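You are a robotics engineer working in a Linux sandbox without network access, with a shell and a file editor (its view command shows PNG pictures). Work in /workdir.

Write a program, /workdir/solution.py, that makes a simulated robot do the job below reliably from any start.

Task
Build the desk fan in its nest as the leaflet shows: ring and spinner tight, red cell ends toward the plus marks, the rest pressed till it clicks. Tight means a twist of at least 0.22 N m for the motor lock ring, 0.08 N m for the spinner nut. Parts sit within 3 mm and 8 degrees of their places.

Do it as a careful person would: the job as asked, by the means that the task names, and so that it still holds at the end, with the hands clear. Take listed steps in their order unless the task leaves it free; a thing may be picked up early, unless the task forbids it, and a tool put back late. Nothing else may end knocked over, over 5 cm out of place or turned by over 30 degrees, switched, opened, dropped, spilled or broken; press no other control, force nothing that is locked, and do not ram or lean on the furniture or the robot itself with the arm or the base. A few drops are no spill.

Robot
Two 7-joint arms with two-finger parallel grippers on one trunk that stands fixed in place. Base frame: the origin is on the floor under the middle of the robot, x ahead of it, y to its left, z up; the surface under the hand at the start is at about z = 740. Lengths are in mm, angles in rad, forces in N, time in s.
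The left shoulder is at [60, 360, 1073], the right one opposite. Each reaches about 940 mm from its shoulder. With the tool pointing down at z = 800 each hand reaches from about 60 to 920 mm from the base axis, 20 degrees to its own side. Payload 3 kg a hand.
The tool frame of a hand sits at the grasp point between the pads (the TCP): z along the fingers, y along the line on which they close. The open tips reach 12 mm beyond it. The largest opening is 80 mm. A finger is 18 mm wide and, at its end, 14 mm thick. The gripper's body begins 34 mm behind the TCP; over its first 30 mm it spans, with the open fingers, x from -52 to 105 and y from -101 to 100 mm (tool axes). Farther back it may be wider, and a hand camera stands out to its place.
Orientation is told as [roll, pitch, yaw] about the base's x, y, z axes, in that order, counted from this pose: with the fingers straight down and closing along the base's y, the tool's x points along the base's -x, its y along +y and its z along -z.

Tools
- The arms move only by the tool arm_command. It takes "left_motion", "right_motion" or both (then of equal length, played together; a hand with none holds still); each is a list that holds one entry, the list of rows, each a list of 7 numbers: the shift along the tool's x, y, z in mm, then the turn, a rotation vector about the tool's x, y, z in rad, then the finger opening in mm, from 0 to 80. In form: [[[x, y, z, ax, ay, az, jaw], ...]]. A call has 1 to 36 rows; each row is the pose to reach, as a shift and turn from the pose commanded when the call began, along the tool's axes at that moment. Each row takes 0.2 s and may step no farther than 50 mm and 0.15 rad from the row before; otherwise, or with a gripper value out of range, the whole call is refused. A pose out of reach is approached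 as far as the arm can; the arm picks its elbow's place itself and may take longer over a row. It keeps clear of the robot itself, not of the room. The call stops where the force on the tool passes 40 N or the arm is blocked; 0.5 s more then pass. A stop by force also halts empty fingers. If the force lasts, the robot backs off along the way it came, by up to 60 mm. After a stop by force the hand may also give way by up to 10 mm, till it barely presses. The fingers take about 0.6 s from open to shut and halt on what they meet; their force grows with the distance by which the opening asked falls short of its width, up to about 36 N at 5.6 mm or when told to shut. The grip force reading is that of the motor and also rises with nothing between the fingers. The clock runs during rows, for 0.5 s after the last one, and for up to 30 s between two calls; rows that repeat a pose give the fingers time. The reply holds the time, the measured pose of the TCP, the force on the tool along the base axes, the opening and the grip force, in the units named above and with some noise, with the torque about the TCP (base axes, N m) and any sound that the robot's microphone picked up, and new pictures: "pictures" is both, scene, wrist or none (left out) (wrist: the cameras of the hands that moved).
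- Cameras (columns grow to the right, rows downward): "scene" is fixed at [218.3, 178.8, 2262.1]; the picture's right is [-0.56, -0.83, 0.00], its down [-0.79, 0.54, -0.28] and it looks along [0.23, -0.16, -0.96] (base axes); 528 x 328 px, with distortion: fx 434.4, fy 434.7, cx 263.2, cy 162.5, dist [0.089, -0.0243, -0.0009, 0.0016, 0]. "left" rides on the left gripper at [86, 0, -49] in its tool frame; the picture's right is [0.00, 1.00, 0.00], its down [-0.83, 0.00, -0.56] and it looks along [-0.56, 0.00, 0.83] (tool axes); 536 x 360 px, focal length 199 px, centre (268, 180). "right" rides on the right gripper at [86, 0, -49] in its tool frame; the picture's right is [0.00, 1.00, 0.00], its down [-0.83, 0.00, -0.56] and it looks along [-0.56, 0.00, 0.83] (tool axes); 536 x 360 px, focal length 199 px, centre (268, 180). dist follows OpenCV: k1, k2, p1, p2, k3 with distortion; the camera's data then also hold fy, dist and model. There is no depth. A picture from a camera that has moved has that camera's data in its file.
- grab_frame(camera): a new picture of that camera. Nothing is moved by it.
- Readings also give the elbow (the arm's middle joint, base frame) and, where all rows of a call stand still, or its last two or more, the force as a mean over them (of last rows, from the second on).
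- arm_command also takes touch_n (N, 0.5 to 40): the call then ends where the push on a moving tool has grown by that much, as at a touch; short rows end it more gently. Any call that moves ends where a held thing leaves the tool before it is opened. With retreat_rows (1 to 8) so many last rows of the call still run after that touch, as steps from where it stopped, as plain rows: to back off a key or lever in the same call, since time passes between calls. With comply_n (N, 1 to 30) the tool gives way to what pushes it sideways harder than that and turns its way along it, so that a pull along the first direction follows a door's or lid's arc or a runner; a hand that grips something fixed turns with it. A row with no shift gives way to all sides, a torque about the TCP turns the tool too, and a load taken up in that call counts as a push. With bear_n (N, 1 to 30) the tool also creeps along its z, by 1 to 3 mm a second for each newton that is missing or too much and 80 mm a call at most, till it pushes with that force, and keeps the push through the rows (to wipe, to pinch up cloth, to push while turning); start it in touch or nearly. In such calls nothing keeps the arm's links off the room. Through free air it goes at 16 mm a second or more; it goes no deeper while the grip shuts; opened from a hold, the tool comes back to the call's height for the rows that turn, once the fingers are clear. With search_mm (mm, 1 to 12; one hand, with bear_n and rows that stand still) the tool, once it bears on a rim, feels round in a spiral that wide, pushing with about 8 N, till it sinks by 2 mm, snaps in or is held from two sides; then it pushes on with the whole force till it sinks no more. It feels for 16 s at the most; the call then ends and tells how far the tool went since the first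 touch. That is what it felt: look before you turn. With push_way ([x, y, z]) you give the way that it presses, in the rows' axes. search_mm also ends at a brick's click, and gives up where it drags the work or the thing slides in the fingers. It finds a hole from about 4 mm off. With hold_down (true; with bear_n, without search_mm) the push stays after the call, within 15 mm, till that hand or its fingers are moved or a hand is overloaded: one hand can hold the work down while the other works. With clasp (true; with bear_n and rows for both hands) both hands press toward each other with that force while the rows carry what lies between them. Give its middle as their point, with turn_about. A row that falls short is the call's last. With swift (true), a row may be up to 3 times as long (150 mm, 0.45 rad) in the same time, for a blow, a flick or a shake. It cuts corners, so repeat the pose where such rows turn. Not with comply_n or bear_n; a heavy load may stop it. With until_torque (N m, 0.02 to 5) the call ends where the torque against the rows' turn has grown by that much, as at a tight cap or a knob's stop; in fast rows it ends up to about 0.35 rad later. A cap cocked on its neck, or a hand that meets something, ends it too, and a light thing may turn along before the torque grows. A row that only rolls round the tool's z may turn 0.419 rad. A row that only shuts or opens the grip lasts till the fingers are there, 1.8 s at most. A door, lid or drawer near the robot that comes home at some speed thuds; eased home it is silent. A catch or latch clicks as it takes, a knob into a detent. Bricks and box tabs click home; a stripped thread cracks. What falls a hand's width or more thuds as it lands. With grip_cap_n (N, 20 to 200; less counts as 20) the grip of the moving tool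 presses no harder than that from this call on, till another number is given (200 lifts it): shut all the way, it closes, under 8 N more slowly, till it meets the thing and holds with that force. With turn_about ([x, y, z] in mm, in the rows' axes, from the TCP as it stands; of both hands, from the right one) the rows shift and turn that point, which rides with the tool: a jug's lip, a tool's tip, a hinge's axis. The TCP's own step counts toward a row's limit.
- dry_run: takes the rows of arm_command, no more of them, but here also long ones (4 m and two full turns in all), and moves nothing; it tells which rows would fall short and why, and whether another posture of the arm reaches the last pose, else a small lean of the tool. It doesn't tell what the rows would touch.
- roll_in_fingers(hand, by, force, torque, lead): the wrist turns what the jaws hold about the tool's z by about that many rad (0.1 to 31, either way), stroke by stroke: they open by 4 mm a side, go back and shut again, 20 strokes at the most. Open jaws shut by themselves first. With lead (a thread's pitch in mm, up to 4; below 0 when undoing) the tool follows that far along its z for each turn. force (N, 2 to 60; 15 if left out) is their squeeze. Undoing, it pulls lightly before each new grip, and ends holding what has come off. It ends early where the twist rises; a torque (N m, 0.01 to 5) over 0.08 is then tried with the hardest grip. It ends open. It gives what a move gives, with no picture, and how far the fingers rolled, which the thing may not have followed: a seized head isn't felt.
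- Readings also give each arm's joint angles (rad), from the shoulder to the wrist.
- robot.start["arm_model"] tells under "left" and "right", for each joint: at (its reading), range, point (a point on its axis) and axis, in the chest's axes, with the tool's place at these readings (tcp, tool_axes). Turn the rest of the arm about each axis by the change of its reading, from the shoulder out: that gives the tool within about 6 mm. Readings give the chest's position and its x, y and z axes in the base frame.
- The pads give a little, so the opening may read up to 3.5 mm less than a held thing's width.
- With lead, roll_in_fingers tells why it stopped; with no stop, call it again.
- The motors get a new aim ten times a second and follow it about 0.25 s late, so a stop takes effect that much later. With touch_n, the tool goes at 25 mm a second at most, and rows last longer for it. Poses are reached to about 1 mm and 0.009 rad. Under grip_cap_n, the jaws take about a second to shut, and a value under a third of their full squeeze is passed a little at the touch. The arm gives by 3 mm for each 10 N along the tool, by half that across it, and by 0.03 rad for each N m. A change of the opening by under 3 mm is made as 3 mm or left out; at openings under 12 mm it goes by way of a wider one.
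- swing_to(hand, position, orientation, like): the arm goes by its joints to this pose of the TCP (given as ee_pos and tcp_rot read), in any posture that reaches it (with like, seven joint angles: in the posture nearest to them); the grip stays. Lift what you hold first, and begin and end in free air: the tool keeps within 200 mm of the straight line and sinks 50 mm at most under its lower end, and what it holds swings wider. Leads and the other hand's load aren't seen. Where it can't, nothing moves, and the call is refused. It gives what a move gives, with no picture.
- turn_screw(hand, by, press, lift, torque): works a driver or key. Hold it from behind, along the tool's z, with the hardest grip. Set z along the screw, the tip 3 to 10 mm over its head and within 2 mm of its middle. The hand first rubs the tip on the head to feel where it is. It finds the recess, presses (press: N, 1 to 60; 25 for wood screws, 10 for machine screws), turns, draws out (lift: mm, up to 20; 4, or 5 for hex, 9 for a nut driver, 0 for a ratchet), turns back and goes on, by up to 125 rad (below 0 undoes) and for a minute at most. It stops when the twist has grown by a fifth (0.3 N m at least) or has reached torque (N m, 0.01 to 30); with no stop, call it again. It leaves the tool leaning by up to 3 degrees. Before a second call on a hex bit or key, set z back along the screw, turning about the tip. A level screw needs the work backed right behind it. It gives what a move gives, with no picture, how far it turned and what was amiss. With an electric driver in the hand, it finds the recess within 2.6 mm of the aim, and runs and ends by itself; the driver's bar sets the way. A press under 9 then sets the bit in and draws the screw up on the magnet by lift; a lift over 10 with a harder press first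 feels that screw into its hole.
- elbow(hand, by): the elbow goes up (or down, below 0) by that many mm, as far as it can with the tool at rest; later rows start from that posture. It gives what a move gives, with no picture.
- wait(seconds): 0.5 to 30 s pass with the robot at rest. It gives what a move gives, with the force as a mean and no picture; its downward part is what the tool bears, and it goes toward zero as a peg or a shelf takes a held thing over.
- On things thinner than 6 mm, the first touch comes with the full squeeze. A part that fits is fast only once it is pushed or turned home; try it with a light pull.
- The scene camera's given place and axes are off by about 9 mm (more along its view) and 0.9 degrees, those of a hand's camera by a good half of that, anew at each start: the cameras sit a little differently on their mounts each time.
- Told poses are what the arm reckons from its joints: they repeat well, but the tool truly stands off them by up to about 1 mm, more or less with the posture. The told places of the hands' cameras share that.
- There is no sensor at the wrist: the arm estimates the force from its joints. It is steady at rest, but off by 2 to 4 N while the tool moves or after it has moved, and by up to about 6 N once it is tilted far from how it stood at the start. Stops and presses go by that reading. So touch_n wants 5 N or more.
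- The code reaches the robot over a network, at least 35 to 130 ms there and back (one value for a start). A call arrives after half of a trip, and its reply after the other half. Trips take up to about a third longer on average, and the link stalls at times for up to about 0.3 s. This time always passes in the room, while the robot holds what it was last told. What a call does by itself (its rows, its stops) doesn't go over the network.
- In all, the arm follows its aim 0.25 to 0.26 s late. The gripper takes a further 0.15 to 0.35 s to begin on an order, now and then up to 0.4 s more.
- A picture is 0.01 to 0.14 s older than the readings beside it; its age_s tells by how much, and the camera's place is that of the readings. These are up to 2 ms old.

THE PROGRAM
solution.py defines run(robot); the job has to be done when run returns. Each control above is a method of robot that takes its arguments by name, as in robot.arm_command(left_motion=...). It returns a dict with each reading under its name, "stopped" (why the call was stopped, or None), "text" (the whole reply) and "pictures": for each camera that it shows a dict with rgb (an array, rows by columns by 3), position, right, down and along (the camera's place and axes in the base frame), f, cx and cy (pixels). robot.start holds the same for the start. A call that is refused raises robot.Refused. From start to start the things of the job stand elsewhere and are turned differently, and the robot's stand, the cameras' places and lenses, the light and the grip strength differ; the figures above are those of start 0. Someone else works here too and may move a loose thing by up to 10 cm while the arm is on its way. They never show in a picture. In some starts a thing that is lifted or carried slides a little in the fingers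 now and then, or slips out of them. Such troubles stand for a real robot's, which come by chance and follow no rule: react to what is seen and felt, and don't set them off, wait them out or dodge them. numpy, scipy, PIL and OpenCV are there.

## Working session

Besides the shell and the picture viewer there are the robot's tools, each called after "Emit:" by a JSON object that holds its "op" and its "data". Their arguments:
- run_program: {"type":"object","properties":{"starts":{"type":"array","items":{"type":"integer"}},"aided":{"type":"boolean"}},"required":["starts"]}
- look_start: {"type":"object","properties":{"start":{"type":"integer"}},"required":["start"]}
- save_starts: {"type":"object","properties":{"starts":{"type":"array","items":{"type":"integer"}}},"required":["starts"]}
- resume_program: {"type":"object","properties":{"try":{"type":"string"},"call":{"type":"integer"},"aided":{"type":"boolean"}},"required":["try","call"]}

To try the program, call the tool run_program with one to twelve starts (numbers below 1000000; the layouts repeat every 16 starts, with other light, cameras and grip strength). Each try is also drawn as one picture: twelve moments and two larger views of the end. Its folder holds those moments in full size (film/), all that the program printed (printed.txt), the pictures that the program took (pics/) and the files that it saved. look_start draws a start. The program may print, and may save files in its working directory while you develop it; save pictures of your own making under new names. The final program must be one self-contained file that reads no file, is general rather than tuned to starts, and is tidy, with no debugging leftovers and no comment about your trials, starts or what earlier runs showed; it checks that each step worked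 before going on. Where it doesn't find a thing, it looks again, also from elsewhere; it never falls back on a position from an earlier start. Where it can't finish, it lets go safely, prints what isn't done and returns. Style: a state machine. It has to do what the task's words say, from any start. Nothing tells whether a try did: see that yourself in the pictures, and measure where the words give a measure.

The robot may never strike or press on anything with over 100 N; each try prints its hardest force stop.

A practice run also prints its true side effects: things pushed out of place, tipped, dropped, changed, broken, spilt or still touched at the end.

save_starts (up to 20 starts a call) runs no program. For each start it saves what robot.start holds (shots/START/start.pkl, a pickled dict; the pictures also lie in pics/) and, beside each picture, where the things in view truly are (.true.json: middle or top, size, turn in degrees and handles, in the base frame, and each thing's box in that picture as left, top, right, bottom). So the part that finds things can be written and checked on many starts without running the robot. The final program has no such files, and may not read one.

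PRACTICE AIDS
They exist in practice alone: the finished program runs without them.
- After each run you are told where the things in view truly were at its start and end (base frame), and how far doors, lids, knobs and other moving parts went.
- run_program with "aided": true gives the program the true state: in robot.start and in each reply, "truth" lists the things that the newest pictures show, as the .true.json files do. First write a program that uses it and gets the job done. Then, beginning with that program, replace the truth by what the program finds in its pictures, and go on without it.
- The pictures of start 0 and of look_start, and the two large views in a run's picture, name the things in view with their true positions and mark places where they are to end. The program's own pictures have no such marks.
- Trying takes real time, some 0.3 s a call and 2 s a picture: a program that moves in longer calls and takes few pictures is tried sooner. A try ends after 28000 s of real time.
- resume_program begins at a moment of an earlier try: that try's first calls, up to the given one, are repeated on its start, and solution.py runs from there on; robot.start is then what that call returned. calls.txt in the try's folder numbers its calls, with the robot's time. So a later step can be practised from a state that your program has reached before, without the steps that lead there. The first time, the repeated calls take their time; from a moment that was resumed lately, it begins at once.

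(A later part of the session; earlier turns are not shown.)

```bash
cd /workdir; cat src/p6_view.py src/p7_find.py
```

```text
# ---------------------------------------------------------------------------------------------
# Pictures
# ---------------------------------------------------------------------------------------------

def sample(image, pixels):
    """The image's values at these pixels; beyond its border they repeat."""
    flat = np.asarray(pixels, np.float32).reshape(-1, pixels.shape[-2], 2)
    values = cv2.remap(image, flat, None, cv2.INTER_LINEAR, borderMode=cv2.BORDER_REPLICATE)
    return values.reshape(pixels.shape[:-1] + image.shape[2:])


def blur(image, sigma):
    return cv2.GaussianBlur(image, (0, 0), sigma)


def summit(values, index):
    """Where, to a fraction of a step, a row of values peaks beside this index."""
    if not 0 < index < len(values) - 1:
        return float(index)
    before, top, after = values[index - 1:index + 2]
    return index + float(np.clip(0.5 * (before - after) / min(before - 2 * top + after, -1e-9), -0.5, 0.5))


class View:
    """A picture from a hand's camera."""

    def __init__(self, arm):
        picture = arm.link.reply["pictures"][arm.side]
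        self.arm, self.tool, self.opening = arm, arm.pose, arm.opening
        self.rgb = picture["rgb"].astype(np.float32)
        self.focal, self.centre = picture["f"], np.array([picture["cx"], picture["cy"]])
        axes = np.column_stack([picture[name] for name in ("right", "down", "along")])
        self.told = Pose(np.array(picture["position"], float), Rotation.from_matrix(axes).as_matrix())
        self.open = self.unmasked()
        self.masks = {}

    @property
    def camera(self):
        return self.told.then(self.arm.mount)

    def project(self, points, camera=None):
        local = (camera or self.camera).local(points)
        return self.centre + self.focal * local[..., :2] / np.maximum(local[..., 2:], 1)

    def cast(self, pixels, z):
        """The points at this height that the pixels show."""
        camera = self.camera
        rays = np.insert((np.asarray(pixels) - self.centre) / self.focal, 2, 1, axis=-1) @ camera.rot.T
        return camera.pos + rays * (z - camera.pos[2]) / np.minimum(rays[..., 2:], -1e-3)

    def unmasked(self):
        """The pixels that the hand's own fingers leave free."""
        mask = np.zeros(self.rgb.shape[:2], np.uint8)
        mask[2:-10, 2:-2] = 1
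        for piece, side in product(FINGER_PIECES, (1, -1)):
            corners = self.project(self.tool.point((piece + [0, self.opening / 2, 0]) * [1, side, 1]))
            cv2.fillConvexPoly(mask, cv2.convexHull(np.clip(corners, -2000, 2000).astype(np.int32)), 0)
        return mask

    def shows(self, pixels):
        column, row = np.moveaxis(np.rint(np.clip(pixels, 0, np.array(self.open.shape[::-1]) - 1)).astype(int), -1, 0)
        return self.open[row, column] > 0

    @cached_property
    def tones(self):
        """Each pixel in the terms of Colour."""
        smooth = blur(self.rgb, 0.7) / self.arm.white
        logs = np.log(smooth + 4)
        red, blue = logs[..., 0] - logs[..., 1], logs[..., 2] - logs[..., 1]
        table = smooth[(red < -0.35) & (blue < -0.14) & (self.open > 0), 1]
        return red, blue, smooth.max(axis=2) / (np.median(table) if len(table) > 500 else 85)

    def mask(self, colours):
        """1 for the pixels that have one of these colours."""
        if colours not in self.masks:
            self.masks[colours] = np.any([
                np.all([(low <= tone) & (tone < high) for tone, (low, high) in zip(self.tones, colour.value)], axis=0)
                for colour in colours], axis=0).astype(np.float32)
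        return self.masks[colours]

    def field(self, patch):
        """An image that is higher by about 1 inside the patch than outside."""
        return self.mask(patch.colours) if patch.colours else 4 * self.channels["dark"]

    @cached_property
    def channels(self):
        """Redness, yellowness and darkness, for finding the fan's marks."""
        red, green, blue = np.log(np.moveaxis(self.rgb, -1, 0) + 12)
        return {"red": red - green, "yellow": (red + green) / 2 - blue, "dark": -(red + green) / 2}


FINGER_PIECES = (np.vstack([lattice((-10, 10), (0, 16), 13), lattice((-10, 10), (0, 19), -12)]),
                 np.vstack([lattice((-11, 11), (7, 19), -8), lattice((-13, 13), (12, 31), -24),
                            lattice((-14, 14), (10, 31), -40)]))


# ---------------------------------------------------------------------------------------------
# The fan's marks
# ---------------------------------------------------------------------------------------------

@dataclass(frozen=True)
class Mark:
    """Paint or metal that lies flat in the fan's body."""
    point: tuple
    channel: str
    bars: tuple             # the half sizes of the rectangles that it is made of, and their offset in y

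    def template(self, grain, reach=9):
        x, y = np.mgrid[-reach:reach + grain / 2:grain, -reach:reach + grain / 2:grain]
        cover = [np.clip((a - abs(x)) / grain + 0.5, 0, 1) * np.clip((b - abs(y - at)) / grain + 0.5, 0, 1)
                 for a, b, at in self.bars]
        return blur(np.max(cover, axis=0).astype(np.float32), 0.6 / grain)


PLUS_MARKS = tuple(Mark((FOOT, y, 8.8), "red", ((5.5, 1.2, 0), (1.2, 5.5, 0))) for y in (-73, 45))
MINUS_MARKS = tuple(Mark((FOOT, y, 8.8), "dark", ((5.5, 1.2, 0),)) for y in (-45, 73))
PADS = Mark((0, 0, 8.8), "yellow", ((2.5, 2, -6), (2.5, 2, 6)))
MARKS = (*PLUS_MARKS, *MINUS_MARKS, PADS)


def spot_mark(view, fan, mark, within):
    """The pixel at which a mark shows within so many mm of its place, and how well it matches."""
    grain, reach = 0.4, 9.2
    steps = np.arange(-round((reach + within) / grain), round((reach + within) / grain) + 1) * grain
    pixels = view.project(fan.point(mark.point + lattice(steps, steps, 0)))
    flat = sample(view.channels[mark.channel], pixels.reshape(len(steps), len(steps), 2))
    match = cv2.matchTemplate(flat, mark.template(grain, reach), cv2.TM_CCOEFF_NORMED)
    row, column = np.unravel_index(match.argmax(), match.shape)
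    shift = np.array([summit(match[:, column], row), summit(match[row], column)]) - (len(match) - 1) / 2
    found = mark.point + np.r_[shift * grain, 0]
    whole = view.shows(view.project(fan.point(found + lattice((-7, 0, 7), (-7, 0, 7), 0)))).all()
    return view.project(fan.point(found)), match.max() * whole


def find_fan(view):
    """The body's rough pose, from two plus marks that have their minus marks beside them, or None."""
    first, second = (np.array(mark.point) for mark in PLUS_MARKS)
    red = blur(view.channels["red"], 1.3) - blur(view.channels["red"], 4)
    pale = blur(view.rgb.min(axis=2), 5) > 1.6 * np.median(view.rgb.min(axis=2))
    peaks = (red == ndimage.maximum_filter(red, 9)) & (red > 0.03) & pale & (view.open > 0)
    best, best_match = None, 0.5
    for a, b in permutations(view.cast(np.argwhere(peaks)[:, ::-1], TABLE + first[2]), 2):
        if abs(apart(a, b) - apart(first, second)) < 8 and apart(a, view.camera.pos) < 300:
            rot = spin(np.arctan2(a[0] - b[0], b[1] - a[1]))
            fan = Pose((a + b - rot @ (first + second)) / 2, rot)
            match = min(spot_mark(view, fan, mark, 3)[1] for mark in PLUS_MARKS + MINUS_MARKS)
            if match > best_match:
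                best, best_match = fan, match
    return best


def measure_marks(views, fan, marks, within, calibrate=False):
    """The body's pose from its marks, or None; it may also find how the camera sits on its mount."""
    sightings = [(view, mark, pixel) for view, mark in product(views, marks)
                 for pixel, match in [spot_mark(view, fan, mark, within)] if match > 0.7]
    if len(sightings) < (8 if calibrate else 2):
        return None
    arm = views[0].arm

    def unpack(values):
        mount = Pose(values[3:6], Rotation.from_rotvec(values[6:] / 500).as_matrix()) if calibrate else arm.mount
        return Pose(fan.pos + [values[0], values[1], 0], spin(values[2] / 200) @ fan.rot), mount

    def misses(values):
        body, mount = unpack(values)
        gaps = [view.project(body.point(mark.point), view.told.then(mount)) - pixel for view, mark, pixel in sightings]
        return np.r_[np.ravel(gaps), values / (40 if calibrate else 3)]

    result = least_squares(misses, np.zeros(9 if calibrate else 3), loss="soft_l1", f_scale=0.5)
    if np.median(abs(result.fun)) > 1.0:
        return None
    body, arm.mount = unpack(result.x)
    return body


def white_of(views, fan):
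    """The tint in which a camera shows the grey nest plate."""
    shades = []
    for view in views:
        pixels = view.project(fan.point(lattice(np.arange(-84, 50, 6), (-108, -100, -92, 92, 100, 108), 6)))
        shades += list(sample(view.rgb, pixels)[view.shows(pixels)])
    shades = np.array([shade for shade in shades if shade.max() < 245]) + 1
    return np.median(shades / shades[:, 1:2], axis=0).astype(np.float32)



# ---------------------------------------------------------------------------------------------
# Finding parts
# ---------------------------------------------------------------------------------------------

def in_front(view, corners, near=30.0):
    """The corners of a convex shape, cut off where it comes too near the camera's plane."""
    depths = view.camera.local(corners)[:, 2] - near
    far = depths >= 0
    share = (depths[far, None] / (depths[far, None] - depths[~far]))[..., None]
    cuts = corners[far, None] * (1 - share) + corners[~far] * share
    return np.vstack([corners[far], cuts.reshape(-1, 3)])


def outline(view, patch, pose):
    """Points along a patch's outline, their pixels and outward normals, as far as the view shows them."""
    corners = pose.point(patch.corners)
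    sight = view.camera.pos - corners.mean(axis=0)
    turned_away = patch.facing is not None and pose.rot @ patch.facing @ sight < 0.3 * np.linalg.norm(sight)
    corners = in_front(view, corners)
    if turned_away or len(corners) < 3:
        return np.zeros((0, 3)), np.zeros((0, 2)), np.zeros((0, 2))
    pixels = view.project(corners)
    hull = cv2.convexHull(pixels.astype(np.float32), returnPoints=False).ravel()
    hull = np.r_[hull, hull[0]]
    sides = np.diff(pixels[hull], axis=0)
    lengths = np.linalg.norm(sides, axis=1) + 1e-9
    ends = np.r_[0, np.cumsum(lengths)]
    count = int(np.clip(ends[-1] / 2.5, 10, 160))
    stops = (np.arange(count) + 0.5) * ends[-1] / count
    side = np.searchsorted(ends, stops) - 1
    share = ((stops - ends[side]) / lengths[side])[:, None]
    points = corners[hull[side]] * (1 - share) + corners[hull[side + 1]] * share
    normals = sides[side, ::-1] * [1, -1] / lengths[side, None]
    pixels = view.project(points)
    shown = view.shows(pixels + 2 * normals) & view.shows(pixels - 2 * normals)
    return points[shown], pixels[shown], normals[shown]


def likeness(views, kind, pose):
    """For each patch in view, from 0 to 1, how well the pictures agree with it."""
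    scores = []
    for patch in kind.looks:
        edges, fills = [], []
        for view in views:
            _, pixels, normals = outline(view, patch, pose)
            if len(pixels):
                field = view.field(patch)
                middle = view.project(pose.point(patch.corners.mean(axis=0)))
                size = np.linalg.norm(pixels - middle, axis=1, keepdims=True)
                inside = sample(field, pixels - np.minimum(0.6 * size, 2.0) * normals)
                outside = sample(field, pixels + np.clip(0.13 * size, 2.5, 4.0) * normals)
                edges += list(np.clip(inside - outside, 0, 1) if patch.edged else np.ones(len(pixels)))
                within = np.vstack([middle + share * (pixels - middle) for share in (0.45, 0.75)])
                fills += list(sample(field, within)[view.shows(within)])
        if len(edges) >= 6:
            scores.append(np.mean(edges) * (np.mean(fills) if patch.filled and fills else 1))
        else:
            scores.append(np.nan)
    return np.array(scores)


def edge_offsets(view, patch, pixels, normals, within):
    """How far along each normal the patch's edge is seen, and whether it is."""
    steps = np.arange(-within - 2.0, within + 2.1, 0.5)
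    rays = pixels[:, None] + steps[:, None] * normals[:, None]
    shades, field = sample(view.rgb, rays), sample(view.field(patch), rays)
    slope = np.linalg.norm(shades[:, 5:-3] - shades[:, 3:-5], axis=2)
    inside, outside = field[:, :-8], field[:, 8:]
    agrees = np.clip(inside - (0.4 if patch.colours and within < 5 else 1) * outside, 0, 1) * view.shows(rays[:, 4:-4])
    best = np.argmax(np.sqrt(slope) * agrees * np.exp(-(steps[4:-4] / within) ** 2 / 2), axis=1)
    offsets = np.array([summit(row, index) for row, index in zip(slope, best)]) / 2 - within
    return offsets, agrees[np.arange(len(best)), best] > 0.5


def align(views, kind, pose, ways=np.eye(3)[:2], axes=UP[None]):
    """The pose, shifted along `ways` and turned about `axes`, that lays the outlines on the edges seen."""
    for within in (7, 4, 2.5, 2.5):
        rates, offsets = [], []
        for view, patch in product(views, [patch for patch in kind.looks if patch.edged]):
            points, pixels, normals = outline(view, patch, pose)
            if len(points):
                offset, seen = edge_offsets(view, patch, pixels, normals, within)
                motions = [*ways, *(np.cross(axis, points - pose.pos) / 50 for axis in axes)]
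                rate = [((view.project(points + motion) - pixels) * normals).sum(axis=1) for motion in motions]
                rates += list(np.transpose(rate)[seen])
                offsets += list(offset[seen])
        if len(offsets) < 6:
            break
        rates, offsets, change = np.array(rates), np.array(offsets), np.zeros(len(ways) + len(axes))
        for scale in (within, within / 2, 0.7, 0.7):
            weighted = rates.T / (1 + ((offsets - rates @ change) / scale) ** 2)
            change = np.linalg.solve(weighted @ rates + 0.1 * np.eye(len(change)), weighted @ offsets)
        pose = pose.turned(change[len(ways):] @ axes / 50, pose.pos)
        pose = Pose(pose.pos + change[:len(ways)] @ ways, pose.rot)
    return pose


def swung(view, kind, pose):
    """The pose of a long part that may have swung about the line between the pads, or None."""
    axes = view.tool.rot.T
    poses = [pose.turned(angle * axes[1], view.tool.pos) for angle in np.arange(-0.24, 0.24, 0.012)]
    pose = align([view], kind, max(poses, key=lambda pose: np.nansum(likeness([view], kind, pose))), axes, axes[1:])
    return pose if all(likeness([view], kind, pose) > 0.4) else None


def measure_by_part(views, fan, step):
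    """The body's pose from a part that sits in it, or None; a cell has play along its length."""
    place = place_of(step, fan)
    pose = align(views, step.kind, place, place.rot.T[1:2] if step.kind is CELL else np.eye(3)[:2])
    return Pose(fan.pos + pose.pos - place.pos, fan.rot) if likeness(views, step.kind, pose)[0] > 0.4 else None


def overhead(views, field, points):
    """A field of the pictures as it would be seen from above at these points; steep views count most."""
    total, weight = np.zeros((2, *points.shape[:2]), np.float32)
    for view in views:
        pixels = view.project(points)
        sight = view.camera.pos - points
        steep = (sight[..., 2] ** 2 / (sight ** 2).sum(axis=2)) ** 3 * view.shows(pixels)
        total += steep * sample(field(view), pixels)
        weight += steep
    return total / (weight + 1e-4)


def stencil(corners):
    """Two filters: the mean inside this outline, and the mean in a band round it."""
    size = int(np.linalg.norm(corners[:, :2], axis=1).max() / CELL_SIZE) + 6
    blob = np.zeros((2 * size + 1, 2 * size + 1), np.uint8)
    cv2.fillConvexPoly(blob, cv2.convexHull(np.rint(corners[:, 1::-1] / CELL_SIZE + size).astype(np.int32)), 1)
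    gap = ndimage.distance_transform_edt(blob == 0)
    band = (gap > 1.5) & (gap < 4)
    return np.float32(blob / blob.sum()), np.float32(band / band.sum())


def candidates(views, kind, grid, ground, allowed):
    """Points of a grid at which a part of this kind may stand, with bare ground round it."""
    key = kind.looks[0]
    flat = overhead(views, lambda view: view.field(key), grid + key.corners[:, 2].mean() * UP)
    answers = []
    for yaw in np.arange(16) * PI / 16 if abs(kind.half[0] - kind.half[1]) > 5 else [0]:
        blob, band = stencil(key.corners @ spin(yaw).T)
        answers.append(cv2.filter2D(flat, -1, blob - band) * np.minimum(2 * cv2.filter2D(ground, -1, band), 1))
    answer = blur(np.max(answers, axis=0), 0.8)
    peaks = (answer == ndimage.maximum_filter(answer, 9)) & (answer > 0.2) & allowed
    return grid[peaks][np.argsort(-answer[peaks])[:10]]


def examine(views, kind, point):
    """The part of this kind that best fits the pictures near a point."""
    poses = [Pose(point, spin(yaw)) for yaw in np.arange(0, kind.symmetry or 0.1, PI / 18)]
    pose = max(poses, key=lambda pose: np.nansum(likeness(views, kind, pose)))
    pose = align(views, kind, pose, axes=UP[None] * (kind.symmetry > 0))
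    scores = likeness(views, kind, pose)
    key = scores[0] * np.nanprod([score for patch, score in zip(kind.looks[1:], scores[1:]) if not patch.edged])
    # Any shaded side looks half like the hole of a lying part, so only a clear one counts.
    details = [score ** 3 / 2 if kind.fallen == 1 and not patch.colours else score - 0.25
               for patch, score in zip(kind.looks[1:], scores[1:]) if patch.edged]
    return Part(kind, pose, float(key - (0.4 if kind.fallen else 0.25) + np.nansum(details)) if key > 0.35 else 0.0)


def best_match(views, kinds, near):
    """The part that close pictures show about this point, or None."""
    starts = near + np.array([(0, 0, 0), (5, 0, 0), (-5, 0, 0), (0, 5, 0), (0, -5, 0)])
    part = max((examine(views, kind, start) for kind in kinds for start in starts), key=lambda part: part.evidence)
    return part if part.evidence > 0.1 else None


def find_parts(views, kinds, grid, allowed=True):
    """The parts that the pictures show on a grid; of two that would overlap, the likelier counts."""
    def nearest(kind, point):
        showing = [view for view in views if len(outline(view, kind.looks[0], Pose(point, np.eye(3)))[0]) >= 6]
        return sorted(showing, key=lambda view: np.linalg.norm(view.camera.pos - point))[:3]

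    ground = overhead(views, lambda view: view.mask((GREEN,)), grid)
    guesses = [examine(nearest(kind, point), kind, point)
               for kind in kinds for point in candidates(views, kind, grid, ground, allowed)]
    parts = []
    for guess in sorted(guesses, key=lambda part: -part.evidence):
        if guess.evidence > 0.25 and not any(part.covers(guess.pose.pos, 5) or guess.covers(part.pose.pos, 5)
                                          for part in parts):
            parts.append(guess)
    return parts
```

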